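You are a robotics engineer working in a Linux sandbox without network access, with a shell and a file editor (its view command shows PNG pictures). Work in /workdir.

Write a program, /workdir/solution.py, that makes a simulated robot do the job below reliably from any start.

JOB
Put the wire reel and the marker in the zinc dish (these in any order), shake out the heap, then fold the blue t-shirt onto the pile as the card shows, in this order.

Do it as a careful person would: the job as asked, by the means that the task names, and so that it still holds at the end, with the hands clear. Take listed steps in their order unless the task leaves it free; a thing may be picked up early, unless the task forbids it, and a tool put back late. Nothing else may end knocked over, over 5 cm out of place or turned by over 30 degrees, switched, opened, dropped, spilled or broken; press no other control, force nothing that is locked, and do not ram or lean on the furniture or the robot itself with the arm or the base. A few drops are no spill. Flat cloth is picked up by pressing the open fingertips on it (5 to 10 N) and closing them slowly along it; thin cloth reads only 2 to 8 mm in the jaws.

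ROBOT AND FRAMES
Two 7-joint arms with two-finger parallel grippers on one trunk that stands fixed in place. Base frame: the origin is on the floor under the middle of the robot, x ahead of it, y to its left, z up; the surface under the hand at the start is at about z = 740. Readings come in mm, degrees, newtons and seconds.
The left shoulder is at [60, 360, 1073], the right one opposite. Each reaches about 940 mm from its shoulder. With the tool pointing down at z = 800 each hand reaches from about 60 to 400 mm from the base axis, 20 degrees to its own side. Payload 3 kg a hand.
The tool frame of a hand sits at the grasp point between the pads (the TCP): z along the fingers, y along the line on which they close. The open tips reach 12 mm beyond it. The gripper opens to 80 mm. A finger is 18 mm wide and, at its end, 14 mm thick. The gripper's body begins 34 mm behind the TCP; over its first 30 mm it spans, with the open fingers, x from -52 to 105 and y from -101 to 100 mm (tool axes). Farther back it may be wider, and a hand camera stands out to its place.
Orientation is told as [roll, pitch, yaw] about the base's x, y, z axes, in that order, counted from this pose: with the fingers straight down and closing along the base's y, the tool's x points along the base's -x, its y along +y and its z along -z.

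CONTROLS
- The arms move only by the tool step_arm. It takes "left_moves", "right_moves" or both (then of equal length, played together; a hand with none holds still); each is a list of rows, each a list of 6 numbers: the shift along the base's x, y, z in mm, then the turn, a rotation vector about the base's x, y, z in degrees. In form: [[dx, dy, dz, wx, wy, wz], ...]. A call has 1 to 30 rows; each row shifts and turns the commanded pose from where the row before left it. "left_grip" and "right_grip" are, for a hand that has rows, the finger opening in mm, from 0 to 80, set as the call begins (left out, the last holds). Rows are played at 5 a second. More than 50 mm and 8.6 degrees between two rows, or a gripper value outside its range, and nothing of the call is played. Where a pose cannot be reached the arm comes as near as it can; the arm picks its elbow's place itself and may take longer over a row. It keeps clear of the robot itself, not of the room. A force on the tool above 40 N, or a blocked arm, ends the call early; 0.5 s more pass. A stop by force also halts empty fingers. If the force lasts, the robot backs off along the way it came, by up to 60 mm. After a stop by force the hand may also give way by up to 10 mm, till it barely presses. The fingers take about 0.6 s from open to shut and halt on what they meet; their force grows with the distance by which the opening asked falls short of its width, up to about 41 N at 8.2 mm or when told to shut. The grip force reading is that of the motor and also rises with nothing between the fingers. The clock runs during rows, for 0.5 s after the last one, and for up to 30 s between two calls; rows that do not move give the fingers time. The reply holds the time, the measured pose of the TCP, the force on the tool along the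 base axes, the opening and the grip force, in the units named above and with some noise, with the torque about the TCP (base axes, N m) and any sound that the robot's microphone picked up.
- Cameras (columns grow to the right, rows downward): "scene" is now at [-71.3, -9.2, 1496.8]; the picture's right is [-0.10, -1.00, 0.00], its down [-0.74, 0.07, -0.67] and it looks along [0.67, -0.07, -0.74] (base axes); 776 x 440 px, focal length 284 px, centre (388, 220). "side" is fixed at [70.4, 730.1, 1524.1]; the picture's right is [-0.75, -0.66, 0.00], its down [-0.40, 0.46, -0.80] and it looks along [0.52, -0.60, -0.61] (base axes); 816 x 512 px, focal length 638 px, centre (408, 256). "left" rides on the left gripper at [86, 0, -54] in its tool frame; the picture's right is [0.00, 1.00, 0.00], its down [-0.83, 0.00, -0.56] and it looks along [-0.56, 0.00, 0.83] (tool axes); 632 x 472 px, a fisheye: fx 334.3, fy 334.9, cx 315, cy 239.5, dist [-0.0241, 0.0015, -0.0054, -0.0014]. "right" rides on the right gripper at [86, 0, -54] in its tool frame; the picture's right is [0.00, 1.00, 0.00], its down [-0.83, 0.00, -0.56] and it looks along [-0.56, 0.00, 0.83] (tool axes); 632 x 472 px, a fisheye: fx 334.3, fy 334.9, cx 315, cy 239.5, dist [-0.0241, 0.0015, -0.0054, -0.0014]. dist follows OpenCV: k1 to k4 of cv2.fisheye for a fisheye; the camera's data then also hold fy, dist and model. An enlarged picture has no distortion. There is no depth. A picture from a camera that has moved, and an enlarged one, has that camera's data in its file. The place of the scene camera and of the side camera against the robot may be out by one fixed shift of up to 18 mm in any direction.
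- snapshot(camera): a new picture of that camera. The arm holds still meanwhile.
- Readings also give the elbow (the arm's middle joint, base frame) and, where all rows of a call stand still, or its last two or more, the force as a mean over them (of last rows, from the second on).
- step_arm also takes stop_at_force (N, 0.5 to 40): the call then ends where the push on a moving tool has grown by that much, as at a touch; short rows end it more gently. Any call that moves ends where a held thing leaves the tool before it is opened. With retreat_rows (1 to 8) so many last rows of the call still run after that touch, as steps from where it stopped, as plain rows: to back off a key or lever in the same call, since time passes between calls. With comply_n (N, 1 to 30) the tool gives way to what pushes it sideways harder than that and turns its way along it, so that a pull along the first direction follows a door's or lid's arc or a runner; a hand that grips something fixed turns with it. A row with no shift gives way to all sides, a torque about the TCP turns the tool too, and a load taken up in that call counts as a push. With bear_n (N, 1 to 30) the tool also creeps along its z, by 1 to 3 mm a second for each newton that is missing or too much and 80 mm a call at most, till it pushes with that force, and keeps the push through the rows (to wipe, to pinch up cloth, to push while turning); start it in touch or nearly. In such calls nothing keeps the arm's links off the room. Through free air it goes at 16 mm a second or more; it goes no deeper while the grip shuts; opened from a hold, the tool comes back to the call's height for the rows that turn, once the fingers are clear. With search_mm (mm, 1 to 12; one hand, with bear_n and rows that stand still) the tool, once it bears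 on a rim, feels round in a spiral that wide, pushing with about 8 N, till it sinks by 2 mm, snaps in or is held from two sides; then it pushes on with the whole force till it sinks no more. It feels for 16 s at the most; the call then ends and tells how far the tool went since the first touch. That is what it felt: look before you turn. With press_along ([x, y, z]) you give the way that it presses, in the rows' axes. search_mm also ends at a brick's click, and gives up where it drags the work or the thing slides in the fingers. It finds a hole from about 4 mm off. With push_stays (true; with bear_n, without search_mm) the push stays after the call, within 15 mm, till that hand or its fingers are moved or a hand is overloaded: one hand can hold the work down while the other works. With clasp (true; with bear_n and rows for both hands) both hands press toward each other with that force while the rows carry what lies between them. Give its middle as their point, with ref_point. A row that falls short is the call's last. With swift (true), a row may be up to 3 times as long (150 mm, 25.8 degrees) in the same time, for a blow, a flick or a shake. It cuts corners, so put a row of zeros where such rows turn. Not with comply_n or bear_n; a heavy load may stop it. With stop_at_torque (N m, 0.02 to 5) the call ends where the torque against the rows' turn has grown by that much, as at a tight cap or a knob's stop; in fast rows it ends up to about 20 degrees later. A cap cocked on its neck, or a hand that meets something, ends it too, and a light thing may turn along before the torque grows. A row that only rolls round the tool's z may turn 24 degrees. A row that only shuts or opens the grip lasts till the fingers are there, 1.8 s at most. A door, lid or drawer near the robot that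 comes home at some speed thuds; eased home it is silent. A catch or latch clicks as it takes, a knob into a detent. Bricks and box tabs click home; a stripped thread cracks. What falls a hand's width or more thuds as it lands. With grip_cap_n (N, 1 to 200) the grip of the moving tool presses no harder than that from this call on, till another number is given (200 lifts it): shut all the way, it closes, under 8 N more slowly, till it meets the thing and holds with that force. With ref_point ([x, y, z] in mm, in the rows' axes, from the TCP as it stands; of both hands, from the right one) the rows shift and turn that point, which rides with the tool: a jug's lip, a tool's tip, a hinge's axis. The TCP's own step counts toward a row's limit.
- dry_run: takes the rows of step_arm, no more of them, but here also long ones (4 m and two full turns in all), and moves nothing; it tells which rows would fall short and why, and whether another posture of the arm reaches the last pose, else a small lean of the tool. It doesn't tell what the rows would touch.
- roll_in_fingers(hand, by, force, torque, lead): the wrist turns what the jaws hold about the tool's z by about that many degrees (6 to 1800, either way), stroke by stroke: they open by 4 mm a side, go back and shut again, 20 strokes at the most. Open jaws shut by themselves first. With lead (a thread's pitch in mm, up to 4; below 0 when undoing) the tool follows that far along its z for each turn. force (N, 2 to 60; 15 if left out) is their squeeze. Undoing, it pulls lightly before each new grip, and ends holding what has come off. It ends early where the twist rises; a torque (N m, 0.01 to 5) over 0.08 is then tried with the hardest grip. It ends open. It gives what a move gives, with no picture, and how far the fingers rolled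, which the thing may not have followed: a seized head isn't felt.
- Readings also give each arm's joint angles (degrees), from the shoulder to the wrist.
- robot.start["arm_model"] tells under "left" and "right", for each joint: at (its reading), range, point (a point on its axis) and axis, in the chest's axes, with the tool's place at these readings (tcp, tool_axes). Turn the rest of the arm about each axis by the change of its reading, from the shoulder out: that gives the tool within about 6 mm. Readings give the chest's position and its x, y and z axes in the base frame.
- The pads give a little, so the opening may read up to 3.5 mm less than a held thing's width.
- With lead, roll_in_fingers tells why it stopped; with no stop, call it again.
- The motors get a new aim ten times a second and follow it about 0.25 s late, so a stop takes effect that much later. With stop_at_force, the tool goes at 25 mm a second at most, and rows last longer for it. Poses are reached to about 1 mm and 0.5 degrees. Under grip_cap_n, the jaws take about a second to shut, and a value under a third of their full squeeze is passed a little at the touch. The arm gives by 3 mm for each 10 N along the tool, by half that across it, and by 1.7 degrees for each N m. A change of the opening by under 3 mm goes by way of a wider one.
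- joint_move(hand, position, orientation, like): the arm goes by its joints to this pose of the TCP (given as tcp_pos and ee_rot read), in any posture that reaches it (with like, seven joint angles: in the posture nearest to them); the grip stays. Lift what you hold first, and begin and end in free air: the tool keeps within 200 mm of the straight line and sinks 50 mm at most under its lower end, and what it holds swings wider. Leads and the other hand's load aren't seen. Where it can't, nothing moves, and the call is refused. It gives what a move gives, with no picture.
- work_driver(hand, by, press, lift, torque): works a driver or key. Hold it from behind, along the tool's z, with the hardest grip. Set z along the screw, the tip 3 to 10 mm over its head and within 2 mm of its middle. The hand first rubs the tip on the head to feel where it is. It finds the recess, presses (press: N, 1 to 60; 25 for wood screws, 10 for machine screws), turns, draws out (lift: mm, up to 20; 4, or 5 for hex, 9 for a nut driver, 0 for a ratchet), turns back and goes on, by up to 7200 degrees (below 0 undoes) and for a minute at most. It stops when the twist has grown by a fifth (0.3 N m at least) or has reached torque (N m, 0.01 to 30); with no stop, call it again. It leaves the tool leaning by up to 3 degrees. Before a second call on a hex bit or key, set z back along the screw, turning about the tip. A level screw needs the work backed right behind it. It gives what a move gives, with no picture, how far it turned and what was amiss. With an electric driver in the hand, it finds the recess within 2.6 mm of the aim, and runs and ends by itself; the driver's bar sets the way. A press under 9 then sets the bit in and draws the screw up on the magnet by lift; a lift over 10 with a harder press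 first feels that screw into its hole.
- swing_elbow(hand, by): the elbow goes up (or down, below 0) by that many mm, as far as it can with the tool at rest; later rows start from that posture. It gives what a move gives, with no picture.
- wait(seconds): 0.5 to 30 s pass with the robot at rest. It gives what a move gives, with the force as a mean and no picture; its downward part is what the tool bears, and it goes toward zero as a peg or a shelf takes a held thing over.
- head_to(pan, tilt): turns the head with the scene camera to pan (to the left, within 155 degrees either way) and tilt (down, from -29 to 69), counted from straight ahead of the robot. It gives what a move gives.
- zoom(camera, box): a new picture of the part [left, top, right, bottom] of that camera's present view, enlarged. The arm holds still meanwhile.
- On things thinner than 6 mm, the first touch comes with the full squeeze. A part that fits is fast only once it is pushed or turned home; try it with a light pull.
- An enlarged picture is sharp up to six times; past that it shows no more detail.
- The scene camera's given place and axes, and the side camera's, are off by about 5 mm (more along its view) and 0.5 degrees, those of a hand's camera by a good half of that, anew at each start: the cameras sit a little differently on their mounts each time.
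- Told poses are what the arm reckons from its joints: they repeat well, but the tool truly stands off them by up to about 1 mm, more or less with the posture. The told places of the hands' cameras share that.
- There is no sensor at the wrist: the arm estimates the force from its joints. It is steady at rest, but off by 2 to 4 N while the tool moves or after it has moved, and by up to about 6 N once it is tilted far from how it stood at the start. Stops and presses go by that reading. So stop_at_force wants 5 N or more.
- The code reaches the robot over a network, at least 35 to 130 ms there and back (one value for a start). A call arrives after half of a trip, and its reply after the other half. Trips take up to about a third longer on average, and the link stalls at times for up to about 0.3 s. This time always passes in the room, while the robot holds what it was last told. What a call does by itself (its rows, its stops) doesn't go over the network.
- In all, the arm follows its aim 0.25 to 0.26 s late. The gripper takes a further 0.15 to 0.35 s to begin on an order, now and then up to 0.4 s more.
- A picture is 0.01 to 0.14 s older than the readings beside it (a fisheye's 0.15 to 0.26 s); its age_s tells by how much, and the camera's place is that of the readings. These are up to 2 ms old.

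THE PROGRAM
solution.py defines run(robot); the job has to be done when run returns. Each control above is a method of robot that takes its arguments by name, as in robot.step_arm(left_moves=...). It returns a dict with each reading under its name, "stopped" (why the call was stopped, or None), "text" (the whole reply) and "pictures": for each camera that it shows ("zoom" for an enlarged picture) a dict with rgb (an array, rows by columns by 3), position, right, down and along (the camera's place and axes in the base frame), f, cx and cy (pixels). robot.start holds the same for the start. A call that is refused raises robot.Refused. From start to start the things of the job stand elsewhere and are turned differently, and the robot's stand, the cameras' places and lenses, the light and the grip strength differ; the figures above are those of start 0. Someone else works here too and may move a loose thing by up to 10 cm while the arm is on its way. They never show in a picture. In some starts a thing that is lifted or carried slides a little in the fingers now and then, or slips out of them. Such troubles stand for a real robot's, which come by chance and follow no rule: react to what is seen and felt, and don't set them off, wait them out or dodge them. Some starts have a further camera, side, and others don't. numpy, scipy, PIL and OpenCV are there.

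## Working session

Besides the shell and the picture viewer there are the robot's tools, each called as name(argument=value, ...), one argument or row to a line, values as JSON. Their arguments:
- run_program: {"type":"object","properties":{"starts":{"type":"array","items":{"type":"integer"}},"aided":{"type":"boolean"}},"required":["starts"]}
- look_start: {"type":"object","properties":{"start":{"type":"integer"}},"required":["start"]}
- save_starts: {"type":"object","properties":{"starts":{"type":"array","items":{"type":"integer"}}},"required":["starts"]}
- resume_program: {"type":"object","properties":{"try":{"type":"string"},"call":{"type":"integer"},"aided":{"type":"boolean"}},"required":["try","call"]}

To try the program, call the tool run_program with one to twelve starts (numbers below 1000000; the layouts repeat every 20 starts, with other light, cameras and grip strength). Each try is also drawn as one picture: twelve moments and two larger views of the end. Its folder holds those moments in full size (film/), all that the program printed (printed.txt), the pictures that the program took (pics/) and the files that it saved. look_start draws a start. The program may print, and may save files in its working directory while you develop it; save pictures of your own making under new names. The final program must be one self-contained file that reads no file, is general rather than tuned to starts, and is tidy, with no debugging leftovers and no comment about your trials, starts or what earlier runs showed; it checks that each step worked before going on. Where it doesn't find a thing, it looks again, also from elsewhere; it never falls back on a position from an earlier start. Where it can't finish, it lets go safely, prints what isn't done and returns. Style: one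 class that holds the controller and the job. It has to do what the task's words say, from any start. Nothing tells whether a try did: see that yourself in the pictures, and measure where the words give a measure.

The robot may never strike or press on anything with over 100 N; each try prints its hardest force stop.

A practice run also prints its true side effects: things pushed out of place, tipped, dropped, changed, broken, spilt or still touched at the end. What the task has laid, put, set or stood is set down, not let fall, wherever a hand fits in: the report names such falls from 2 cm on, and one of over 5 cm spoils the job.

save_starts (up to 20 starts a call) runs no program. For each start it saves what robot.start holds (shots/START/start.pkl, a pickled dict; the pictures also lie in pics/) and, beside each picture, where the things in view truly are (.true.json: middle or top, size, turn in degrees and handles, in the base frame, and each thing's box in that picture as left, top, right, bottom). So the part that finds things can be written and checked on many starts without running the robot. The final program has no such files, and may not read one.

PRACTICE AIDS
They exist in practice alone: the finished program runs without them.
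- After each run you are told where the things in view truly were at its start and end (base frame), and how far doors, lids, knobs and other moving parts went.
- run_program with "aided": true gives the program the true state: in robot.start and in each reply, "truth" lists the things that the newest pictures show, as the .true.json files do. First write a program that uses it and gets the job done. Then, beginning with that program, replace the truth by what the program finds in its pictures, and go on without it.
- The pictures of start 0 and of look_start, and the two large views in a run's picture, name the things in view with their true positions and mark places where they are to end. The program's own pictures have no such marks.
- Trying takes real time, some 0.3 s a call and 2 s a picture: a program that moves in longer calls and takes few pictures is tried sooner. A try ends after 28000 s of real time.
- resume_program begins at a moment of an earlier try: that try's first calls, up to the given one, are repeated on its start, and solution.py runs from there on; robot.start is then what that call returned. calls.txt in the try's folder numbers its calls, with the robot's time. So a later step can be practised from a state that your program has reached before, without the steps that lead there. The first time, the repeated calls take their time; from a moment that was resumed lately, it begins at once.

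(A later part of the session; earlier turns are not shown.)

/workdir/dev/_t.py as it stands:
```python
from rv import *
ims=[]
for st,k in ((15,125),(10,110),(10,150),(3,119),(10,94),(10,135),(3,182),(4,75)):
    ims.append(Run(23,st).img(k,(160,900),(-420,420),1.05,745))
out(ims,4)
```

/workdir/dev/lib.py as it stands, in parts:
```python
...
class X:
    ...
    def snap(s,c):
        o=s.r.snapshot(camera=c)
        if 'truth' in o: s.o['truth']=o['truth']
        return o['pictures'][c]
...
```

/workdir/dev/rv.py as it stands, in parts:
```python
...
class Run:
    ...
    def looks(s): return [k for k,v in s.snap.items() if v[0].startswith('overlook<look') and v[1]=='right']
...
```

```bash
cd /workdir/dev; cat p/d_unfold.py
```

```text
    # ---- shaking out ----

    @staticmethod
    def facing(point, angle, distance, lean=66.):
        """A pose that points at a point along a bearing. At this lean the hand's camera looks about level."""
        return np.r_[point[:2] - distance * heading(angle), point[2], angle, lean * heading(angle)]

    def shake(self, hands, by=90.):
        ends = {hand: self.aim(hand, self.pose(hand), self.pose(hand)[2] + by) for hand in hands}
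        self.carry({hand: [ends[hand], self.pose(hand)] * 2 for hand in hands}, 140)

    def grab_heap(self):
        """Takes hold of a heap by its top. Gives the hand that holds it, or None."""
        for z in (850, 805):
            depth = depth_inside(self.look(z - 60))
            core = GRID[depth > 0.5 * depth.max()]
            point = core[np.linalg.norm(core - GRID[depth > 0.7 * depth.max()].mean(0), axis=1).argmin()]
            hand = HANDS[int(point[1] < self.lane)]
            yaw = self.yaw_for(hand, point, 90)
            self.move({hand: [self.aim(hand, point, 980, yaw)]}, 120, 80)
            self.mind_elbow(hand)
            self.move({hand: [self.aim(hand, point, z, yaw)]})
            self.stand([hand], 1, 0)
            if self.holds([hand], 2):
                return hand
        return None

    def grab_sleeve(self, mask, collar, face_up):
        """Pinches up a sleeve of a shirt that lies spread, with the hand from which its print will hang toward the robot."""
        edge = outline(mask)
        hand, point = free_sleeve(mask)
        if collar is not None:
            tip = max(place(collar, HALF_SHIRT[5] * [[1, 1], [-1, 1]]), key=lambda tip: tip[0])
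            hand, point = HANDS[int(collar[1] < tip[1])], edge[np.linalg.norm(edge - tip, axis=1).argmin()]
        if area(mask) > 240e3:
            hand, point = 'left', edge[np.argmax(edge @ [-0.1, 1] - 1e3 * (edge[:, 0] < TABLE_EDGE + 40))]
        elif face_up:
            hand = OTHER[hand]
        if np.linalg.norm(point - SHOULDER[hand][:2]) > 850:
            hand = HANDS[int(point[1] < 0)]
        way = inward(mask, point)
        P('   grab', hand, point)
        if not self.pinch({hand: (point + 24 * way, self.yaw_for(hand, point, bearing(way)), way)}):
            raise Failed('the shirt could not be picked up')
        return hand

    def hang_up(self, holder):
        """Lets the shirt hang from one hand, with the other hand open beside it."""
        free, top = OTHER[holder], np.array([HANG_X, self.lane])
        if self.holds([free]):
            self.carry({hand: [self.aim(hand, (HANG_X - 30, self.lane + y * SIDE[hand]), z, -40 * SIDE[hand])]
                        for hand, y, z in ((holder, 50, 1330), (free, 260, 1230))}, 120)
            self.stand([free], 1, 80)
        self.carry({holder: [self.aim(holder, self.pose(holder), max(1000, self.pose(holder)[2])),
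                             self.aim(holder, top, HANG_Z, bearing(top - SHOULDER[holder][:2]))],
                    free: [self.aim(free, (500, self.lane + 340 * SIDE[free]), 1150, -60 * SIDE[free])]}, 120, grip={free: 80})
        self.shake([holder], -110)

    def take_lowest(self, holder):
        """Grasps the lowest point of the hanging shirt, a sleeve or a corner of the hem. Gives the span then held."""
        taker, top = OTHER[holder], self.pose(holder)[:3]
        for approach, above, deep in ((80, self.above, 12), (50, 45, 18), (108, 60, 18), (70, 110, 25)):
            level = np.clip(lowest(*side_view(self.snapshot('scene'), top))[2], 885, 1300)
            rays = []
            for angle in (108, 70):
                self.repose(taker, self.facing([HANG_X, self.lane, level + 5], -angle * SIDE[taker], 290), SIDEWAYS_JOINTS)
                picture = self.snapshot(taker)
                rays.append((picture['position'], lowest(*side_view(picture, top))))
            bottom = meet(rays)[0]
            P('   lowest', level, bottom, meet(rays)[1])
            bottom = np.r_[np.clip(bottom[:2], top[:2] - 150, top[:2] + 150), max(bottom[2] + above, 880)]
            angle = -approach * SIDE[taker]
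            self.carry({taker: [self.facing(bottom, angle, 130, 72), self.facing(bottom, angle, -deep, 72)]})
            self.stand([taker], 1, 0)
            if self.holds([taker], 1.9):
                return np.linalg.norm(bottom - top)
            self.stand([taker], 1, 80)
            self.carry({taker: [self.facing(bottom, angle, 200, 72)]})
        raise Failed('the lowest point of the shirt could not be grasped')

    def span(self):
        return np.linalg.norm((self.pose('left') - self.pose('right'))[:2])

    def sweep(self, span, way, step=100., twist=0., **options):
        """Takes an edge that both hands hold through places (x, y, z, turn), the turn counted from square to the robot.

        A twist turns the cloth between the hands toward the robot."""
        self.carry({hand: [self.aim(hand, (x, y) + side * span / 2 * heading(90 + turn), z, turn - side * (90 + twist)) for x, y, z, turn in way]
                    for hand, side in SIDE.items()}, step, **options)

    def spread(self, span, twist=0.):
        """Holds the shirt up between the hands, square to the robot."""
        self.sweep(span, [(SPREAD_X, self.lane, UNDER_SHELF, 0)], twist=twist)

    def front_view(self):
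        """The shirt between the hands as the head sees it: points, cloth mask and colours."""
        left, right = (self.pose(hand)[:3] for hand in HANDS)
        picture = self.snapshot('scene')
        points, mask, _ = side_view(picture, (left + right) / 2, max((left - right)[1] / 2 + 40, 330))
        return points, mask, sample(picture, points)[0]

    def tighten(self, widest):
        """Widens the hold by as much as the upper edge sags."""
        for _ in range(2):
            points, mask, _ = self.front_view()
            span, middle = self.span(), mask.shape[1] // 2
            sag = self.pose('left')[2] - np.median(points[mask[:, middle - 15:middle + 15].argmax(0), 0, 2]) - 25
            wider = min(widest, np.hypot(span, 2 * max(sag, 0)))
            P('   sag', sag, span, wider)
            if wider < span + 8:
                return
            self.spread(wider)

    def lay(self, start, end, y, top, bottom, twist=0., curve=1.35):
        """Lays the hanging shirt down from its lower end on, the hands going from x = start to x = end, at first faster than they sink."""
        span = self.span()
        start = min(start, SHOULDER['left'][0] + np.sqrt(915 ** 2 - (top - SHOULDER['left'][2]) ** 2 - (abs(y) - span / 2 + SHOULDER['left'][1]) ** 2))
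        self.sweep(span, [(start, y, max(top, self.pose('left')[2]), 0)], 70, twist, pause=3)
        self.sweep(span, [(start + (end - start) * t, y, top + (bottom - top) * t ** curve, 0) for t in np.linspace(0, 1, 15)], 120, twist)
        self.slip_off(HANDS, unit([end - start, 0]))

    def open_in_air(self, holder, by_sleeve):
        """Passes the shirt on by its lowest point till it hangs open between two far corners, shakes it and lays it down."""
        for tries in range(6):
            self.hang_up(holder)
            span, stay = self.take_lowest(holder), by_sleeve and tries < 1
            if span > 580:
                self.spread(span - 10)
                self.tighten(span + 30)
                self.shake(HANDS)
                hanging = self.front_view()[1].sum() * 9
                P('   diagonal', span, hanging)
                if hanging > (140e3 if stay else 100e3):
                    return self.lay(860, 300, self.lane, TABLE + 505, TABLE + 60)
            if span < 580 or not stay:
                holder = OTHER[holder]
        raise Failed('the shirt does not hang open')

    def lay_by_shoulders(self, collar):
        """Takes a shirt whose collar lies face up by the shoulders, shakes it and lays it face down, hem first, toward the robot."""
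        hold_u, twist, untwist = self.holding
        hold_v = np.interp(hold_u, *HALF_SHIRT[2:6].T) + 17
        slope = np.interp(hold_u, [200, 240], [20, 34])
        spots = sorted(((place(collar, (side * hold_u, hold_v)), collar[2] - slope * side) for side in (1, -1)), key=lambda spot: -spot[0][1])
        turn = wrap(bearing(spots[0][0] - spots[1][0]) - 90)
        if not self.pinch({hand: (point, self.yaw_for(hand, point, closing, 0.8 * turn - 70 * SIDE[hand]), heading(closing))
                           for hand, (point, closing) in zip(HANDS, spots)}):
            raise Failed('the shoulders could not be pinched up')
        middle, span = (self.pose('left') + self.pose('right'))[:2] / 2, self.span()
        self.sweep(span - 15, [(*middle, 880, turn), (*(middle + [SPREAD_X, self.lane]) / 2, 1150, turn / 2)])
        self.spread(span - 6, twist)
        self.shake(HANDS)
        self.snapshot('scene')
        self.lay(940, COLLAR_X + 12 + hold_v, self.lane, TABLE + SHIRT_LENGTH - hold_v + 30, TABLE + 22, untwist)

    def flat_frame(self, mask):
        """The shirt's frame if it lies flat, with its collar open toward the robot, where it can be folded; else None."""
        frame, across = np.array([COLLAR_X, self.lane, 0]), np.arange(-120, 121, 30)
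        for _ in range(2):
            sides = extent(mask, frame, 350, 580)
            slope, middle = np.polyfit(np.arange(350, 580, 10), sides.mean(0), 1)
            skew, end = np.polyfit(across, far_edge(mask, frame, across), 1)
            turn = np.degrees(np.arctan((slope - skew) / 2))
            frame = np.r_[place(frame, (middle + 460 * slope, end + 462 - SHIRT_LENGTH)) - 460 * heading(frame[2] + turn), frame[2] + turn]
        collar = lookup(mask.astype(float), [(max(TABLE_EDGE + 12, frame[0] + 70), frame[1] + u) for u in range(-100, 101, 20)]).mean()
        widths, crook = sides[0] - sides[1], np.ptp(far_edge(mask, frame, across))
        P('   flat', frame, np.percentile(widths, [10, 50, 90]), collar, np.degrees(slope), np.degrees(skew), crook)
        if collar > 0.9 and np.median(widths) > 2 * HALF_WIDTH - 36 and crook < 24 and abs(frame[2]) < 6 \
                and -50 < frame[0] - COLLAR_X < 35 and abs(frame[1] - self.lane) < 50:
            return frame
        return None

    def shake_out(self):
        """Gets the shirt to lie flat and face down, collar toward the robot. Gives its frame."""
        self.call('head_to', pan=0, tilt=25)
        for _ in range(16):
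            try:
                mask = self.look()
                shown = print_mask(self.colours, mask).sum()
                P('   fits', round(area(mask)), print_mask(self.colours, mask).sum())
                frame = self.flat_frame(mask) if area(mask) > 240e3 and shown < 50 else None
                if frame is not None:
                    return frame
                collar, miss = fit_collar(mask)
                P('   collar', collar, miss)
                if miss > 3.8 or area(mask) < 110e3:
                    collar = None
                if collar is not None and shown > 50 and abs(wrap(collar[2] - 180)) < 75:
                    self.lay_by_shoulders(collar)
                else:
                    holder = self.grab_heap() if area(mask) < 55e3 else None
                    self.open_in_air(holder or self.grab_sleeve(mask, collar, shown > 250), area(mask) > 110e3)
            except Failed as trouble:
                print(trouble)
                P('FAILED', trouble)
                self.put_down()
        raise Failed('the shirt does not lie flat')

    def put_down(self):
        """Lowers what the hands still hold to the middle of the lane and lets go."""
        hands = [hand for hand in HANDS if self.holds([hand])]
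        if hands:
            high = max(self.pose(hand)[2] for hand in hands) > 1000
            self.move({hand: [self.aim(hand, (x, self.lane + 130 * SIDE[hand]), z) for x, z in [(720, 1300)] * int(high) + [(450, 850)]] for hand in hands})
            self.let_go(hands, 80)
```

```bash
cd /workdir/dev; cat p/e_fold.py; cat p/z_debug.py
```

```text
    # ---- folding ----

    def seen_sides(self, frame, first, last):
        """How far the cloth reaches to the left and to the right (u) between two v, as the head sees it; NaN where an arm hides it."""
        blueness = self.top_view([self.snapshot('scene')], TABLE + 5)[1]
        spots, sides = np.stack(np.meshgrid(np.arange(70, 290, 2.), np.arange(first, last, 10.)), -1), []
        for side in SIDE.values():
            inner, outer = (lookup(blueness, place(frame, (spots + [by, 0]) * [side, 1])) for by in (-8, 8))
            edges = [spots[0, row, 0].mean() for row in (inner > 0.7) & (outer < 0.3) if row.any()]
            P('      edges', side, np.array([spots[0, row, 0].mean() if row.any() else 0 for row in (inner > 0.7) & (outer < 0.3)])[::2])
            sides.append(side * np.percentile(edges, 40) if len(edges) > 3 else np.nan)
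        return np.array(sides)

    def turn_over(self, moves, closing, opening, surface=TABLE, height=26):
        """Pinches the shirt for each hand (point, way into the cloth, goal) and carries it over in an arc, to a height over the table."""
        if not self.pinch({hand: (point, self.yaw_for(hand, point, closing), way) for hand, (point, way, _) in moves.items()}, opening, 1.5, surface):
            raise Failed('the shirt could not be pinched up for a fold')
        arcs = {}
        for hand, (point, _, goal) in moves.items():
            start, onward = self.pose(hand)[:2], unit(goal - point)
            goal = goal - (start - point) @ onward * onward
            rise = 0.36 * np.linalg.norm(goal - start)
            arcs[hand] = [self.aim(hand, start + (goal - start) * (1 - np.cos(t)) / 2, TABLE + max(height, 26 + rise * np.sin(t) ** 0.8))
                          for t in np.linspace(0, 3.1415, 9)[1:]]
        self.carry(arcs, 70)

    def fold_sleeve(self, frame, hand, scale):
        """Folds a sleeve in, and draws it on till the head sees the fold where it should be."""
        mask, side = self.look(), SIDE[hand]
        closing, inset, opening, window = self.sleeving
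        point = place(frame, outermost(mask, frame, hand, *window))
        way = onward = heading(frame[2] - 90 * side)
        u, v = unplace(frame, point + inset * way)
        P('   sleeve', hand, u, v)
        goal = place(frame, (side * (FOLDED_WIDTH + 60) - u, v))
        self.turn_over({hand: (point + inset * way, way, goal)}, frame[2] + closing, opening, height=50)
        for tries in range(4):
            excess = side * np.polyval(scale, self.seen_sides(frame, 110, 340)[HANDS.index(hand)]) - FOLDED_WIDTH / 2 + 2
            by = min(1.7 * np.nan_to_num(excess, nan=18 * (tries == 0)), 45, side * unplace(frame, self.pose(hand)[:2])[0] + 85)
            P('   excess', excess, by, unplace(frame, self.pose(hand)[:2]))
            if by < 7:
                break
            self.carry({hand: [self.aim(hand, self.pose(hand)[:2] + by * onward, TABLE + 50)]}, 25, pause=1)
        self.carry({hand: [self.aim(hand, self.pose(hand)[:2] + 5 * onward, TABLE + 30)]})
        self.slip_off([hand], onward)

    def fold_edge(self, frame, hand, mask, spot, flat_spot):
        """Folds in the bit of the edge that lies at a place (u, v), and lay at another while the shirt was flat."""
        point, side = place(frame, spot), SIDE[hand]
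        way = inward(mask, point)
        u, v = unplace(frame, place(frame, flat_spot) + 13 * way)
        P('   corner', hand, spot, flat_spot)
        goal = place(frame, (side * (FOLDED_WIDTH + self.slack) - u, v))
        self.turn_over({hand: (point + 13 * way, way, goal)}, bearing(way) if self.corner_closing else 90, 32)
        self.slip_off([hand], heading(frame[2] - 90 * side))

    def fold_sides(self, frame):
        """Folds in the sleeves, the corners of the hem, and what then still sticks out."""
        flat = self.look()
        self.call('head_to', pan=0, tilt=55)
        sides = np.median(extent(flat, frame, 340, 480), axis=1)
        seen = self.seen_sides(frame, 340, 480)
        scale = np.polyfit(np.where(np.abs(seen - sides) < 45, seen, sides), sides, 1)
        P('   scale', sides, seen)
        for hand in HANDS:
            self.fold_sleeve(frame, hand, scale)
        for hand in HANDS:
            mask = self.look()
            corner = outermost(mask, frame, hand, 0.5, 450, 720)
            if abs(corner[0]) > FOLDED_WIDTH / 2 + 8:
                self.fold_edge(frame, hand, mask, corner, outermost(flat, frame, hand, 0.5, 450, 720))
        for hand in HANDS * 2:
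            mask = self.look(TABLE + 5)
            spot = outermost(mask, frame, hand, 0, 95, 720)
            if abs(spot[0]) > FOLDED_WIDTH / 2 + 32:
                self.fold_edge(frame, hand, mask, spot, spot)

    @staticmethod
    def far_corners(mask, frame, inset):
        """For each hand, the place (u, v) on the far edge of the folded shirt that is inset from the corner on its side."""
        end = far_edge(mask, frame, [0])[0]
        sides = np.median(extent(mask, frame, end - 90, end - 30), axis=1)
        across = sides.mean() + max(113, np.ptp(sides) / 2 - inset) * np.array([1, -1])
        return dict(zip(HANDS, np.c_[across, far_edge(mask, frame, across - [10, -10])]))

    def fold_hem(self, frame):
        """Folds the hem up to the shoulders."""
        mask, back = self.look(TABLE + 5), -heading(frame[2])
        P('   strip', *extent(mask, frame, 80, 680)[:, ::4])
        ends = self.far_corners(mask, frame, 24)
        P('   hem', *ends.values())
        self.turn_over({hand: (place(frame, (u, v - 16)), back, place(frame, (u, 2 * FOLDED_LENGTH + self.hem_slack - (v - 16))))
                        for hand, (u, v) in ends.items()}, frame[2] + 90, 34, TABLE + 3, 38)
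        self.snapshot('scene')
        self.slip_off(HANDS, back)

    # ---- the pile ----

    def measure_pile(self, z=PILE_TOP - 3):
        """Notes where the pile is, as seen from straight above it."""
        for height in (1200, 1260):
            blueness = self.top_view([self.peek('right', self.pile[0], height)], z)[1]
            found = find_pile(blueness * (GRID[..., 1] < self.lane - FOLDED_WIDTH / 2 - 20))
            if found:
                P('   pile', *found)
                self.pile = found
                return found[0]
        raise Failed('the pile is not in sight')

    def shove(self, y, **options):
        """Moves the right hand across to y against the pile, going on where the pile's rocking stops it."""
        for _ in range(8):
            if self.move({'right': [self.pose('right') + [0, y - self.pose('right')[1], 0, 0, 0, 0]]}, 10, **options):
                return
            if options:
                self.stand(['right'], 4, **options)

    def pull_pile(self, y):
        """Slides the pile toward the middle of the table under the fingertips, till both hands reach it."""
        for _ in range(6):
            middle = self.measure_pile()
            if middle[1] > y - 25:
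                return
            pose = self.aim('right', middle + [10, 0], PILE_TOP + 24, 0, (-20, 0))
            self.move({'right': [pose + [0, 0, 120, 0, 0, 0], pose]}, 100, 70)
            self.stand(['right'], 8, bear_n=18, press_along=[0, 0, -1])
            self.shove(y + 8, bear_n=18, press_along=[0, 0, -1])
            self.pile = (self.pose('right')[:2] + middle) / 2, *self.pile[1:]
            self.move({'right': [self.raised('right', 120)]})
        raise Failed('the pile could not be pulled into reach')

    def push_pile(self, y, z):
        """Pushes the pile back to its place by its side."""
        for _ in range(6):
            middle = self.measure_pile(z)
            if middle[1] < y + 15:
                return
            pose = self.aim('right', middle + [10, PILE_SIZE[1] / 2 + 38], TABLE + 16, 90, (0, -30))
            self.move({'right': [pose + [0, 0, 190, 0, 0, 0], pose + [0, 0, 30, 0, 0, 0]]}, 100, 78)
            self.move({'right': [pose]}, 15)
            self.shove(pose[1] + y - middle[1] - 17)
            self.pile = middle + [0, min(0, self.pose('right')[1] - pose[1] + 20)], *self.pile[1:]
            self.move({'right': [self.pose('right') + [0, 30, up, 0, 0, 0] for up in (0, 150)]})
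        raise Failed('the pile is not back in its place')

    def onto_pile(self, frame, mask):
        """Takes the packet by its fold and lays it over on the pile, collar first."""
        ends, back = self.far_corners(mask, frame, 26), -heading(frame[2])
        P('   packet', *ends.values(), *extent(mask, frame, 80, 360)[:, ::3])
        inset, opening = self.packet_pinch
        spots = {hand: (place(frame, end) + inset * back, frame[2] - 90 * SIDE[hand], back) for hand, end in ends.items()}
        if not self.pinch(spots, opening, 3., TABLE + 10):
            raise Failed('the folded shirt could not be picked up')
        (x, y), span = (self.pose('left') + self.pose('right'))[:2] / 2, self.span()
        length = np.mean([v for _, v in ends.values()])
        self.sweep(span, [(x - 10, y, 850, frame[2]), (x - 70, y, 1020, 0), (x - 100, y, PILE_TOP + length + 35, 0)], 70)
        self.snapshot('scene')
        near = self.pile[0][0] + 12 - length / 2
        P('   near', near, length)
        self.lay(near + length + 15, near + 28, self.pile[0][1], PILE_TOP + length - 20, PILE_TOP + 32, curve=1.2)


import time
LOG=open('log.txt','w',buffering=1)
def P(*a): print(*[np.round(x).astype(int).tolist() if isinstance(x,np.ndarray) else round(x,2) if isinstance(x,float) else x for x in a],file=LOG)
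class Spy:
    def __init__(s,robot): s.r=robot;s.start=robot.start;s.Refused=robot.Refused;s.t0=time.time();s.n=0;s.truth=robot.start.get('truth');s.last=None;s.cap=4200
    def __getattr__(s,name):
        def f(**k):
            import sys
            fr=sys._getframe(1);st=[]
            while fr and len(st)<3:
                if fr.f_code.co_name not in('call','move','stand','snapshot','<listcomp>','<dictcomp>','run','<module>','_run_code','_run_module_as_main'): st.append(fr.f_code.co_name)
                fr=fr.f_back
            if time.time()-s.t0>s.cap: raise TimeoutError
            o=getattr(s.r,name)(**k);s.n+=1
            hs=[h for h in HANDS if h+'_moves' in k or k.get('hand')==h];I=lambda v:','.join('%d'%round(x) for x in v)
            P(f"#{s.n} t{o.get('time_s',0):.1f}|{time.time()-s.t0:.0f} {'<'.join(st[:2])} {name if name!='step_arm' else len(k[hs[0]+'_moves'])} {k.get('camera','')}",*[f"{h[0]}:{I(o[h+'_tcp_pos'])} F{I(o[h+'_wrist_force'])} w{o[h+'_gripper_width']} r[{I(o[h+'_ee_rot'])}] q[{I(o[h+'_joint angles'])}]" for h in hs])
            ex=[l for l in o['text'].split('\n') if l and not l.startswith(('time_s','left_','right_','chest','head','left joints','right joints','stops so far'))]
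            if ex and name not in('snapshot','zoom'): P('     !',' / '.join(ex)[:330])
            if 'truth' in o:
                s.truth=o['truth'];t=s.thing('blue t-shirt')
                if t and name in('snapshot','zoom'):
                    line='     shirt %s top %d open %.2f'%(' '.join(I(c) for c in t['own_corners']+[t['neck']]),t['top_z'],t['lies_open'])
                    if line!=s.last: P(line)
                    s.last=line
            return o
        return f
    def thing(s,n):
        T=[t for t in s.truth or [] if t['name']==n]
        return max(T,key=lambda t:t.get('centre',[0,0,0])[2]) if T else None
```

```bash
cd /workdir/dev; cat p/c_things.py; cat rv.py; cat t.sh; cat dig.py; ls /workdir/runs | tail -30; ls sim; tail -c 900 /workdir/solution.py
```

```text
    # ---- clearing the table ----

    def locate(self, name, pictures):
        """Where a loose thing is, and the bearing of its long side, or None."""
        z = TABLE + THINGS[name][1]
        sightings = [(picture['position'], find_thing(name, *self.top_view([picture], z))) for picture in pictures]
        sightings = [(origin, found) for origin, found in sightings if found]
        if not sightings:
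            return None
        point, miss = meet([(origin, np.r_[found[0], z]) for origin, found in sightings])
        if len(sightings) < 2 or miss > 20 or point[2] < z + 30:
            point = np.r_[sightings[-1][1][0], z]
        return point, sightings[-1][1][2]

    def pick(self, name, point, angle, clearance):
        """Takes a loose thing with the right hand, after a close look from where it is about to reach down."""
        length, width = THINGS[name][0]
        opening = min(80, width + clearance)
        for _ in range(4):
            yaw = self.yaw_for('right', point, angle + 90) if length > width else 0.
            self.move({'right': [self.aim('right', point, 1000, yaw)]}, 140, 80)
            found = find_thing(name, *self.top_view([self.peek('right', point, point[2] + 150, yaw)], point[2] + 5))
            if found is None:
                return False
            shift, point, angle = np.linalg.norm(found[0] - point[:2]), np.r_[found[0], point[2]], found[2]
            if shift < 25:
                break
        yaw = self.yaw_for('right', point, angle + 90) if length > width else 0.
        goal = self.aim('right', point, point[2], yaw)
        goal[2] += self.tip_drop(goal, opening) + 3 - THINGS[name][1]
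        self.move({'right': [goal + [0, 0, 70, 0, 0, 0], goal + [0, 0, 32, 0, 0, 0]]}, 60, opening)
        self.move({'right': [goal]}, 8, stop_at_force=10)
        if self.pose('right')[2] < goal[2] + 8:
            self.stand(['right'], 1, 0)
        if width - 22 < self.opening('right') < width + 12 and self.opening('right') > 8:
            return True
        self.let_go(['right'], opening)
        return False

    def put_in_dish(self, name, dish):
        """Carries the held thing to the dish, low over its rim, and sets it down in it. Tells whether that went well."""
        grasp, held = self.pose('right'), self.opening('right')
        yaw = self.yaw_for('right', dish[0], dish[1] + 90 * (THINGS[name][0][0] > THINGS[name][0][1]))

        def carried(poses, step, **options):
            self.move({'right': poses}, step, **options)
            return self.opening('right') > held - 9

        spot = dish[0] + THINGS[name][3] * heading(wrap(dish[1] + 90, 180))
        goal = self.aim('right', spot, grasp[2], yaw, max(8, self.lean_needed('right', np.r_[spot, TABLE])))
        over = goal + [0, 0, 44, 0, 0, 0]
        beside = over + [-30, 170, 0, 0, 0, 0]
        high = max(950 if grasp[1] > beside[1] + 250 else 850, grasp[2] + 60)
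        placed = carried([self.aim('right', grasp, high), self.aim('right', beside, high, yaw), beside], 80) and carried([over], 45)
        placed = placed and carried([goal], 6, stop_at_force=6) and self.pose('right')[2] < goal[2] + 20
        if not placed and self.opening('right') > 8:
            self.move({'right': [self.aim('right', self.pose('right'), over[2]), beside]}, 45)
            self.move({'right': [beside - [0, 0, 48, 0, 0, 0]]}, 6, stop_at_force=6)
        self.let_go(['right'], min(80, held + 13))
        return placed

    def clear_table(self):
        """Puts the loose things in the dish, till each has been set down there and is seen there."""
        def dish_in(pictures):
            return find_dish(self.top_view(pictures, TABLE + 13)[1])

        dish, unsettled = None, set()
        for _ in range(10):
            rough = self.search('dish', dish_in)
            if dish is None or np.linalg.norm(rough[0] - dish[0]) > 28:
                dish = dish_in([self.peek('right', rough[0], 1060)]) or rough
            inside = depth_inside(region(box(dish[0], DISH_SIZE, dish[1])))
            for name in THINGS:
                point, angle = self.search(name, lambda pictures: self.locate(name, pictures))
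                P('   thing', name, point, angle, dish[0], dish[1])
                in_dish = lookup(inside, [point[:2]])[0] > 0
                if name in unsettled or not in_dish:
                    unsettled.discard(name)
                    if self.pick(name, point + [0, 0, 4 * in_dish], angle, 18 if in_dish else 60) and not self.put_in_dish(name, dish):
                        unsettled.add(name)
                    break
            else:
                return dish
        raise Failed('the reel and the marker are not both in the dish')

    def survey(self, dish):
        """Notes where the pile is, and lays the lane for the shirt clear of it."""
        self.pile = self.search('pile', lambda pictures: find_pile(self.top_view(pictures, PILE_TOP - 8)[1]))
        self.lane = np.clip(box(*self.pile)[:, 1].max() + 515, -70, 0)
        behind_dish = (GRID[..., 0] > 830) & (GRID[..., 1] < dish[0][1] + 230)
        self.taken |= region(box(self.pile[0], self.pile[1] + 40, self.pile[2])) | region(box(dish[0], DISH_SIZE + 30, dish[1])) | behind_dish
"""pictures of a real run by call number"""
import sys,re,glob;sys.path.insert(0,'/workdir/dev/sim');sys.path.insert(0,'/workdir/dev')
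from ex import *
from cam import load as _load
def ld(p):
    c=_load(p)
    if 'dist' in c: c['dist']=np.array(c['dist'])
    return c
class Run:
    def __init__(s,n,st=None):
        s.d=f'/workdir/runs/{n:03d}_start{st}' if st is not None else '/workdir/runs/'+n;s.L=open(s.d+'/log.txt').read().split('\n');s.snap={};s.truth={};cnt={};t=None;s.st=st
        for i,l in enumerate(s.L):
            m=re.match(r'#(\d+) \S+ (\S*) snapshot (\w+)',l)
            if m:
                P=[p for p in sorted(glob.glob(f'{s.d}/pics/*_{m[3]}.png')) if '/000_' not in p];k=cnt.get(m[3],0);cnt[m[3]]=k+1
                if k<len(P): s.snap[int(m[1])]=(m[2],m[3],P[k])
                if s.L[i+1].startswith('     shirt'): t=np.array([x.split(',') for x in s.L[i+1].split()[1:6]],float)
                s.truth[int(m[1])]=t
    def looks(s): return [k for k,v in s.snap.items() if v[0].startswith('overlook<look') and v[1]=='right']
    def pics(s,k): return [ld(s.snap[j][2]) for j in ((k-1,k) if s.snap[k][0].startswith('overlook') else (k,))]
    def top(s,k,z=743): return Job.top_view(s.pics(k),z)
    def img(s,k,x=(200,960),y=(-450,450),scale=1,z=743,marks=True,pts=()):
        c,b=s.top(k,z);c=c*(135/np.median(c[(abs(b)<.1)&(c[...,0]>5),0]));im=(255*np.clip(c[:,:,::-1]/200.,0,1)**.62).astype(np.uint8)
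        a,b_=to_cells([x[0],y[0]]).astype(int),to_cells([x[1],y[1]]).astype(int);im=np.ascontiguousarray(im[a[0]:b_[0],a[1]:b_[1]][::-1,::-1]);im=cv2.resize(im,None,fx=scale,fy=scale,interpolation=cv2.INTER_CUBIC if scale>1 else cv2.INTER_AREA)
        f=lambda p:(int((y[1]-p[1])/CELL*scale),int((x[1]-p[0])/CELL*scale))
        if marks and s.truth[k] is not None:
            for p,col in zip(s.truth[k],[(0,255,0)]*2+[(0,255,255)]*2+[(0,0,255)]): cv2.circle(im,f(p),2,col,-1)
        for p in pts: cv2.drawMarker(im,f(p),(255,0,255),0,7,1)
        cv2.putText(im,f'{s.st}#{k}',(2,12),0,.45,(0,0,0),1);return im
def out(ims,cols,name='a'): cv2.imwrite(f'/workdir/dev/out/{name}.png',sheet(ims,cols))
#!/bin/bash
cd /workdir/dev; (echo "from rv import *"; cat) > /workdir/dev/_t.py; OMP_NUM_THREADS=1 python3 _t.py
import re,sys
for s in sys.argv[2:]:
    L=open(f'/workdir/runs/{sys.argv[1]}_start{s}/log.txt').read().split('\n');print('==',s,L[0][4:80]);t='';o=''
    for l in L[1:]:
        m=re.match(r'#(\d+) t([\d.]+)\|(\d+) (\S+) (\S+)',l)
        if m:
            t=f'#{m[1]}|{m[3]}';w=re.findall(r' w([\d.]+)',l)
            if m[4].startswith(('take_lowest','grab<','pinch<')) and m[5]=='1' and float(w[0])<30 : o+=' w'+'/'.join(w)
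            continue
        if l.startswith('   lowest'): x=re.findall(r'-?[\d.]+',l);o+=f' low{x[3]}({float(x[4]):.0f})'
        elif l.startswith('   diagonal'): x=l.split();o+=f' D{float(x[1]):.0f}/{int(x[2])//1000}'
        elif l.startswith('   fits'): x=l.split();o+=f'\n {t} A{int(x[1])//1000} p{x[2]}'
        elif l.startswith('     !'): o+=' !'+re.sub(r'the readings.*|; the comm.*|stopped in row|the ','',l[7:])[:40]
        elif not l.startswith(('     shirt','   thing','   sag','      edges')): o+=' '+re.sub(r'(\d)\.\d\d\b',r'\1',l.strip().replace(', ',','))[:130]
    print(o[1:],t)
018_start7
018_start8
019_start10
020_start15
021_start1
021_start4
022_start0
022_start1
022_start10
022_start15
022_start17
022_start18
022_start2
022_start3
022_start4
022_start5
022_start7
022_start8
023_start0
023_start1
023_start10
023_start15
023_start17
023_start18
023_start2
023_start3
023_start4
023_start5
023_start7
023_start8
c1.py
cloth.py
e1.py
e2.py
ex.py
f1.py
f2.py
f3.py
h1.py
h2.py
heap0.npy
heap1.npy
heap10.npy
heap11.npy
heap18.npy
heap2.npy
heap3.npy
heap4.npy
heap5.npy
heap6.npy
heap7.npy
j2.sh
jit.py
k1.py
log.txt
pk.py
run1.py
s1.py
t1.py
t2.py
u1.py
u2.py
u3.py
vs.sh
world.py
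=Spy(robot);j=Job(r);st=KEY[tuple(robot.start['left_tcp_pos'])];r.cap=5600
    setup(j,ORDER.index(st) if st in ORDER else st)
    try:
        j.survey(j.clear_table())
        while 1:
            r.cap=5600;F=j.shake_out();P('FLAT',F);r.cap=7800
            try:
                j.fold_sides(F);j.fold_hem(F)
                m=j.look(TABLE+10);j.peek('left',np.array([400.,j.lane]),1150);j.rest()
                y=j.measure_pile()[1];j.pull_pile(np.clip(F[1]-320,-400,-350))
                j.onto_pile(F,m);break
            except Failed as e: P('FAILED',e);j.put_down()
        j.overlook();j.peek('right',j.pile[0],1200)
        j.move({'left':[j.aim('left',j.pile[0]+[-20,330],z,-90,(0,-40)) for z in (1100,880)]});j.snapshot('left');j.rest()
        j.push_pile(y,795);j.rest()
    except Failed as e: P('FAILED',e)
    except TimeoutError: P('TIMEOUT')
ORDER=[18,7,5,17,0,8,2,3,15,10,1,4]
```

```bash
cd /workdir; ls; ls runs/023_start18* | head -20; tail -120 runs/023_start18*/log.txt | cut -c1-260
```

```text
__pycache__
dev
pics
runs
shots
solution.py
start0
calls.txt
film
film.png
log.txt
pics
printed.txt
solution.py
#130 t0.0|3092 seen_sides<fold_sleeve snapshot scene
     shirt 793,199,742 839,-255,753 361,-4,784 376,99,761 231,-6,694 top 790 open 0.59
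      edges 1 [152, 147, 139, 140, 136, 133, 132, 0, 0, 0, 0, 0]
      edges -1 [146, 146, 147, 150, 153, 152, 153, 155, 156, 0, 0, 0]
   excess 15.35 26.1 [12, 195]
#131 t191.4|3121 carry<fold_sleeve 3  r:379,27,791 F1,-1,-3 w4.3 r[0,0,-1] q[19,28,28,134,-32,24,74]
#132 t0.0|3125 seen_sides<fold_sleeve snapshot scene
     shirt 793,199,742 847,-221,761 362,22,784 376,100,761 230,-6,694 top 791 open 0.57
      edges 1 [152, 148, 140, 140, 138, 135, 132, 0, 0, 0, 0, 0]
      edges -1 [130, 133, 135, 138, 138, 138, 140, 141, 143, 145, 148, 0]
   excess 2.64 4.49 [38, 195]
#133 t192.3|3151 carry<fold_sleeve 1  r:379,33,769 F-1,0,-1 w4.4 r[0,0,-1] q[22,31,25,132,-34,23,76]
#134 t193.2|3172 slip_off<fold_sleeve 1  r:379,32,769 F0,0,-2 w18.3 r[0,0,-1] q[22,31,25,132,-34,23,76]
#135 t194.4|3200 slip_off<fold_sleeve 3  r:380,60,859 F0,2,-1 w36.3 r[0,0,-1] q[17,20,35,132,-22,33,69]
#136 t196.5|3215 rest<overlook 7  l:329,210,1400 F1,0,0 w80.0 r[0,0,0] q[12,-34,9,100,6,113,22] r:329,-210,1401 F0,0,-3 w79.7 r[0,0,0] q[8,-34,11,100,7,113,20]
#137 t0.0|3217 overlook<look snapshot left
     shirt 793,200,742 847,-222,760 357,41,767 374,110,762 232,-7,694 top 782 open 0.57
#138 t0.0|3219 overlook<look snapshot right
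   corner left [202, 610] [231, 653]
#139 t198.5|3222 press<pinch 5  l:795,173,892 F1,-2,2 w31.9 r[0,0,0] q[10,50,6,68,-5,62,17]
#140 t199.8|3235 press<pinch 3  l:794,172,756 F2,0,2 w32.0 r[0,0,0] q[11,63,5,66,-6,51,17]
#141 t201.0|3263 press<pinch 3  l:795,172,756 F0,1,6 w31.9 r[0,0,0] q[11,64,5,66,-6,50,17]
#142 t203.1|3308 pinch<turn_over 1  l:796,171,755 F1,-2,8 w0.0 r[0,-1,0] q[11,64,5,66,-6,50,17]
#143 t204.3|3332 press<pinch 3  l:793,165,756 F3,0,2 w38.0 r[0,0,0] q[12,64,5,65,-6,52,18]
#144 t205.5|3355 press<pinch 3  l:793,165,755 F1,1,6 w38.0 r[0,0,0] q[12,64,5,65,-6,51,17]
#145 t206.6|3387 pinch<turn_over 1  l:793,166,755 F3,0,7 w2.3 r[0,0,0] q[12,64,5,65,-6,51,18]
#146 t208.9|3434 carry<turn_over 8  l:833,56,761 F2,0,0 w2.3 r[-7,-16,1] q[19,72,5,55,-6,36,24]
#147 t210.1|3455 slip_off<fold_edge 1  l:832,56,761 F1,-1,0 w18.1 r[-7,-16,1] q[19,72,5,55,-6,36,24]
#148 t211.2|3482 slip_off<fold_edge 3  l:831,29,849 F3,0,-1 w36.1 r[-8,-17,1] q[20,63,5,58,-6,41,26]
#149 t213.8|3490 rest<overlook 8  l:331,210,1401 F2,0,0 w80.0 r[0,0,0] q[17,-33,7,100,4,113,24] r:330,-210,1400 F-1,0,-3 w79.7 r[0,0,0] q[8,-34,11,100,7,113,20]
#150 t0.0|3493 overlook<look snapshot left
     shirt 852,74,751 851,-210,760 373,43,766 393,113,761 230,6,703 top 781 open 0.55
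#151 t0.0|3495 overlook<look snapshot right
   corner right [-194, 656] [-234, 663]
#152 t216.8|3500 press<pinch 6  r:828,-200,891 F-1,0,-3 w32.2 r[1,-4,0] q[7,54,8,64,-7,59,15]
#153 t218.1|3515 press<pinch 3  r:829,-201,760 F1,0,-2 w32.2 r[0,-6,0] q[8,66,6,62,-9,47,16]
#154 t219.3|3539 press<pinch 3  r:831,-201,756 F0,0,8 w32.0 r[0,-6,0] q[8,67,6,60,-9,47,16]
#155 t224.8|3634 pinch<turn_over 1  r:831,-200,756 F0,3,7 w5.6 r[0,-6,0] q[8,68,6,60,-9,47,16]
#156 t227.2|3683 carry<turn_over 8  r:836,-82,761 F0,0,1 w5.5 r[6,-17,-1] q[16,70,6,59,-9,34,24]
#157 t228.3|3709 slip_off<fold_edge 1  r:836,-82,761 F1,1,3 w17.4 r[6,-17,-1] q[16,70,6,59,-9,34,24]
#158 t229.5|3732 slip_off<fold_edge 3  r:836,-54,850 F0,1,-3 w36.4 r[6,-15,-1] q[18,63,7,57,-8,44,25]
#159 t232.7|3738 rest<overlook 8  l:330,210,1400 F2,-1,-1 w80.0 r[0,0,0] q[17,-33,6,100,4,113,24] r:330,-211,1400 F0,2,-1 w80.0 r[0,0,0] q[14,-34,8,100,5,113,22]
#160 t0.0|3740 overlook<look snapshot left
     shirt 853,76,751 842,-38,762 373,42,766 393,113,761 230,6,704 top 781 open 0.50
#161 t0.0|3742 overlook<look snapshot right
   strip [160, 152, 146, 142, 134, 132, 130, 126, 124, 122, 120, 116, 122, 134, 144] [-118, -126, -132, -136, -138, -144, -142, -142, -138, -138, -132, -128, -122, -116, -110]
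   hem [122, 663] [-104, 678]
#162 t235.4|3747 press<pinch 6  l:832,104,895 F2,1,1 w33.5 r[-4,-11,-1] q[15,56,5,62,-5,51,19] r:843,-121,895 F0,1,0 w34.3 r[4,-11,-1] q[13,57,6,59,-6,52,20]
#163 t236.7|3759 press<pinch 3  l:832,105,760 F2,0,0 w33.5 r[0,-14,0] q[18,69,1,59,-8,39,24] r:844,-122,761 F1,1,0 w34.3 r[0,-16,-1] q[17,70,1,58,-10,38,25]
#164 t237.9|3783 press<pinch 3  l:834,105,758 F-2,0,6 w33.5 r[0,-14,0] q[18,70,1,57,-8,39,23] r:846,-121,759 F-2,1,5 w34.2 r[0,-16,-1] q[16,71,2,56,-10,38,25]
#165 t243.4|3908 pinch<turn_over 1  l:835,104,758 F2,-1,8 w3.2 r[0,-14,-1] q[18,70,1,56,-8,40,23] r:847,-121,759 F0,3,6 w3.5 r[0,-16,-1] q[17,71,1,56,-10,38,25]
#166 t247.2|4002 carry<turn_over 16  l:302,113,772 F4,-1,-2 w2.9 r[0,0,-1] q[35,15,5,162,-22,3,61] r:284,-116,774 F0,1,0 w3.5 r[0,0,-1] q[35,13,5,164,-27,2,68]
#167 t0.0|4005 fold_hem snapshot scene
     shirt 319,102,760 251,-65,781 368,45,762 391,113,760 229,6,703 top 800 open 0.27
#168 t248.4|4032 slip_off<fold_hem 1  l:302,113,772 F2,0,-1 w17.7 r[0,0,-1] q[35,15,5,162,-22,3,61] r:284,-116,774 F0,1,-2 w18.5 r[0,0,-1] q[35,13,5,164,-27,3,68]
#169 t250.4|4068 slip_off<fold_hem 3  l:274,114,862 F2,-1,-1 w35.8 r[5,4,0] q[27,-9,24,165,8,29,43] r:258,-116,863 F1,1,-2 w36.4 r[-6,5,-1] q[25,-11,29,166,10,32,44]
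#170 t253.1|4072 rest<overlook 6  l:330,210,1400 F0,0,-2 w80.0 r[0,0,0] q[24,-33,3,100,2,113,27] r:329,-209,1400 F1,2,-2 w79.8 r[0,0,0] q[21,-33,4,100,2,113,26]
#171 t0.0|4074 overlook<look snapshot left
     shirt 315,96,770 231,-46,754 368,45,762 391,113,761 231,7,702 top 799 open 0.28
#172 t0.0|4076 overlook<look snapshot right
#173 t254.9|4079 peek 4  l:347,0,1150 F3,-1,0 w80.0 r[0,0,0] q[28,-19,20,126,7,72,46]
#174 t0.0|4081 peek snapshot left
#175 t256.6|4084 rest 5  l:330,210,1399 F2,-2,0 w80.0 r[0,0,0] q[23,-33,3,100,2,112,27] r:330,-210,1400 F1,0,-3 w79.8 r[0,0,0] q[21,-33,4,100,2,112,26]
#176 t258.2|4086 peek<measure_pile 5  r:386,-650,1199 F2,0,-2 w79.8 r[0,0,0] q[18,-35,-46,122,-24,85,-20]
#177 t0.0|4088 peek<measure_pile snapshot right
   pile [456, -658] [342, 270] 0.0
#178 t259.4|4090 peek<measure_pile 2  r:388,-658,1201 F0,1,-2 w79.8 r[0,0,0] q[18,-34,-46,121,-24,85,-21]
#179 t0.0|4092 peek<measure_pile snapshot right
   pile [455, -658] [340, 270] 0.0
#180 t261.4|4095 pull_pile 5  r:464,-657,804 F1,1,-2 w69.8 r[0,20,0] q[9,35,-41,123,17,48,-43]
#181 t263.5|4101 pull_pile 8  r:466,-657,790 F-2,4,17 w69.8 r[0,20,0] q[7,37,-40,123,18,46,-44]
#182 t264.5|4105 shove<pull_pile 30  r:466,-652,791 F0,4,6 w69.7 r[0,19,0] q[8,36,-40,124,18,46,-44]
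     ! stopped in row 3 (right hand): the force on the tool passed its limit at 40 N (the readings are from after the stop); the commanded pose is now the measured one
#183 t265.9|4109 shove<pull_pile 4  r:467,-652,790 F-4,4,19 w69.7 r[0,19,0] q[7,36,-39,123,18,46,-44]
#184 t267.0|4113 shove<pull_pile 30  r:468,-644,791 F2,1,2 w69.7 r[0,19,0] q[8,36,-39,124,18,46,-43]
     ! stopped in row 3 (right hand): the force on the tool passed its limit at 40 N (the readings are from after the stop); the commanded pose is now the measured one
#185 t268.4|4118 shove<pull_pile 4  r:468,-644,790 F-3,3,16 w69.8 r[0,19,0] q[8,36,-39,124,18,46,-43]
#186 t274.9|4138 shove<pull_pile 30  r:470,-357,790 F0,-11,16 w69.3 r[0,19,-1] q[33,22,-30,140,19,41,-12]
#187 t275.7|4140 shove<pull_pile 1  r:470,-346,790 F0,-7,18 w69.4 r[0,19,-1] q[34,22,-29,140,19,41,-12]
#188 t276.6|4143 pull_pile 2  r:468,-343,902 F0,1,-2 w69.8 r[0,19,0] q[38,3,-36,141,3,56,0]
#189 t278.2|4145 peek<measure_pile 4  r:393,-502,1201 F0,1,-1 w69.8 r[0,0,0] q[23,-44,-32,132,-22,88,-1]
#190 t0.0|4147 peek<measure_pile snapshot right
   pile [455, -355] [341, 270] 0.0
   packet [108, 365] [-131, 338] [160, 156, 150, 146, 146, 144, 140, 132, 130, 126] [-126, -132, -138, -144, -150, -152, -156, -156, -166, -42]
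#191 t279.9|4149 press<pinch 5  l:538,94,902 F0,-1,0 w50.1 r[0,0,-91] q[35,14,-6,127,2,39,-64] r:510,-144,900 F0,2,-1 w49.8 r[0,0,89] q[67,10,-41,137,11,36,-71]
#192 t281.1|4165 press<pinch 3  l:542,96,767 F1,-1,0 w50.1 r[0,0,-90] q[34,32,-4,126,6,22,-66] r:511,-144,768 F0,2,0 w49.7 r[0,0,89] q[53,30,-23,134,33,21,-88]
#193 t282.2|4195 press<pinch 3  l:542,96,762 F2,0,3 w50.1 r[0,0,-90] q[34,33,-4,125,6,22,-66] r:511,-143,764 F0,-1,4 w49.7 r[0,0,89] q[53,31,-22,133,34,21,-88]
#194 t284.3|4261 pinch<onto_pile 1  l:542,95,760 F1,0,6 w7.2 r[0,0,-90] q[33,33,-4,125,6,21,-66] r:510,-143,763 F1,0,6 w4.9 r[0,0,90] q[53,31,-22,133,34,21,-88]
#195 t287.3|4346 carry<sweep 8  l:427,98,1163 F2,0,-2 w7.2 r[0,0,-90] q[40,-20,-4,126,-2,74,-53] r:426,-144,1163 F0,2,-2 w4.9 r[0,0,90] q[65,-28,-29,130,-14,76,-47]
#196 t0.0|4348 onto_pile snapshot scene
     shirt 411,135,870 407,-146,851 427,10,940 421,58,918 457,-14,808 top 1168 open 0.08
   near 291.53 351.82
#197 t290.0|4404 carry<sweep 9  l:658,-234,1162 F1,-1,-2 w6.9 r[22,-21,-94] q[45,42,0,53,0,54,-45] r:658,-476,1163 F2,1,-2 w4.9 r[0,0,90] q[47,18,-67,94,17,79,-112]
#198 t293.6|4535 carry<sweep 15  l:320,-234,813 F3,1,1 w7.2 r[0,0,-90] q[63,38,3,104,-3,38,-22] r:320,-476,812 F2,1,-1 w4.7 r[14,-6,89] q[67,-10,-98,165,-22,32,-99]
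#199 t294.8|4574 slip_off<lay 1  l:320,-234,811 F1,1,0 w18.1 r[0,0,-90] q[63,38,4,104,-3,38,-22] r:320,-477,811 F1,2,-2 w17.7 r[15,-6,89] q[68,-10,-99,165,-22,32,-98]
#200 t296.8|4610 slip_off<lay 3  l:291,-233,901 F0,-1,-1 w36.1 r[0,0,-90] q[64,27,5,107,-3,46,-19] r:292,-476,901 F0,3,-3 w35.8 r[20,-10,88] q[27,-34,-60,164,-31,63,-92]
#201 t300.4|4617 rest<overlook 7  l:330,209,1400 F1,0,-1 w79.6 r[0,0,0] q[44,-33,-8,100,-5,113,35] r:330,-210,1400 F1,0,-3 w80.0 r[0,0,0] q[11,-34,10,100,6,113,22]
#202 t0.0|4619 overlook snapshot left
     shirt 565,-205,771 581,-504,778 522,-338,784 547,-301,790 648,-348,781 top 814 open 0.33
#203 t0.0|4621 overlook snapshot right
#204 t301.8|4623 peek 3  r:386,-355,1200 F0,1,-1 w80.0 r[0,0,0] q[7,-42,-4,138,-3,85,4]
#205 t0.0|4625 peek snapshot right
#206 t305.1|4631  8  l:434,-24,881 F3,-1,0 w79.6 r[0,-40,-90] q[101,25,-60,136,98,46,-125]
#207 t0.0|4633  snapshot left
#208 t309.2|4640 rest 7  l:330,209,1400 F2,0,-1 w79.6 r[0,0,0] q[44,-33,-8,100,-5,113,36] r:330,-211,1399 F0,0,-3 w80.0 r[0,0,0] q[10,-34,10,100,6,113,21]
#209 t310.4|4642 peek<measure_pile 3  r:387,-355,1200 F1,1,-2 w80.0 r[0,0,0] q[6,-42,-4,138,-3,85,4]
#210 t0.0|4644 peek<measure_pile snapshot right
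   pile [467, -350] [355, 326] -0.83
#211 t312.6|4657 push_pile 7  r:478,-172,788 F1,2,0 w80.0 r[0,30,90] q[24,25,6,131,-39,48,-26]
#212 t313.8|4690 push_pile 3  r:477,-173,755 F2,2,1 w80.0 r[0,30,90] q[27,30,4,130,-41,45,-24]
#213 t320.4|5018 shove<push_pile 30  r:476,-467,756 F3,5,2 w77.0 r[0,30,90] q[8,26,-18,142,-69,23,-32]
#214 t321.5|5059 shove<push_pile 3  r:476,-483,756 F3,2,1 w77.0 r[0,30,90] q[7,26,-20,142,-70,22,-32]
     ! stopped in row 3 (right hand): the force on the tool passed its limit at 40 N (the readings are from after the stop); the commanded pose is now the measured one
#215 t322.5|5099 shove<push_pile 2  r:476,-497,756 F2,6,0 w77.0 r[0,30,90] q[6,27,-21,141,-71,21,-33]
#216 t323.7|5132 push_pile 3  r:476,-467,904 F3,2,0 w77.0 r[0,30,90] q[7,-2,-15,150,-52,40,-55]
#217 t325.4|5137 peek<measure_pile 6  r:398,-654,1201 F1,1,-1 w77.0 r[0,0,0] q[-8,-23,-27,121,-10,80,-32]
#218 t0.0|5140 peek<measure_pile snapshot right
     shirt 565,-493,747 583,-808,777 522,-641,784 547,-603,790 648,-650,781 top 813 open 0.33
   pile [467, -662] [355, 310] 1.27
#219 t327.3|5142 rest 6  l:330,211,1400 F2,-1,0 w79.6 r[0,0,0] q[44,-34,-8,100,-5,113,35] r:329,-210,1400 F1,2,-2 w80.0 r[0,0,0] q[1,-35,15,100,9,114,17]
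```

```bash
cd /workdir/dev; ./t.sh <<'E'
ims=[]
for st in (18,7,5,17,0,8,2,1):
    r=Run(23,st)
    ks=[k for k,v in r.snap.items() if v[0].startswith('fold_hem') and v[1]=='scene']
    if not ks: continue
    k=ks[0];k2=min(x for x in r.looks() if x>k);k0=max(x for x in r.looks() if x<k)
    ims+=[r.img(k0,(220,900),(-260,220),1.1,z=748),r.img(k,(220,900),(-260,220),1.1,z=750),r.img(k2,(220,900),(-260,220),1.1,z=750)]
out(ims,6)
E
```

```text
(no output)
```

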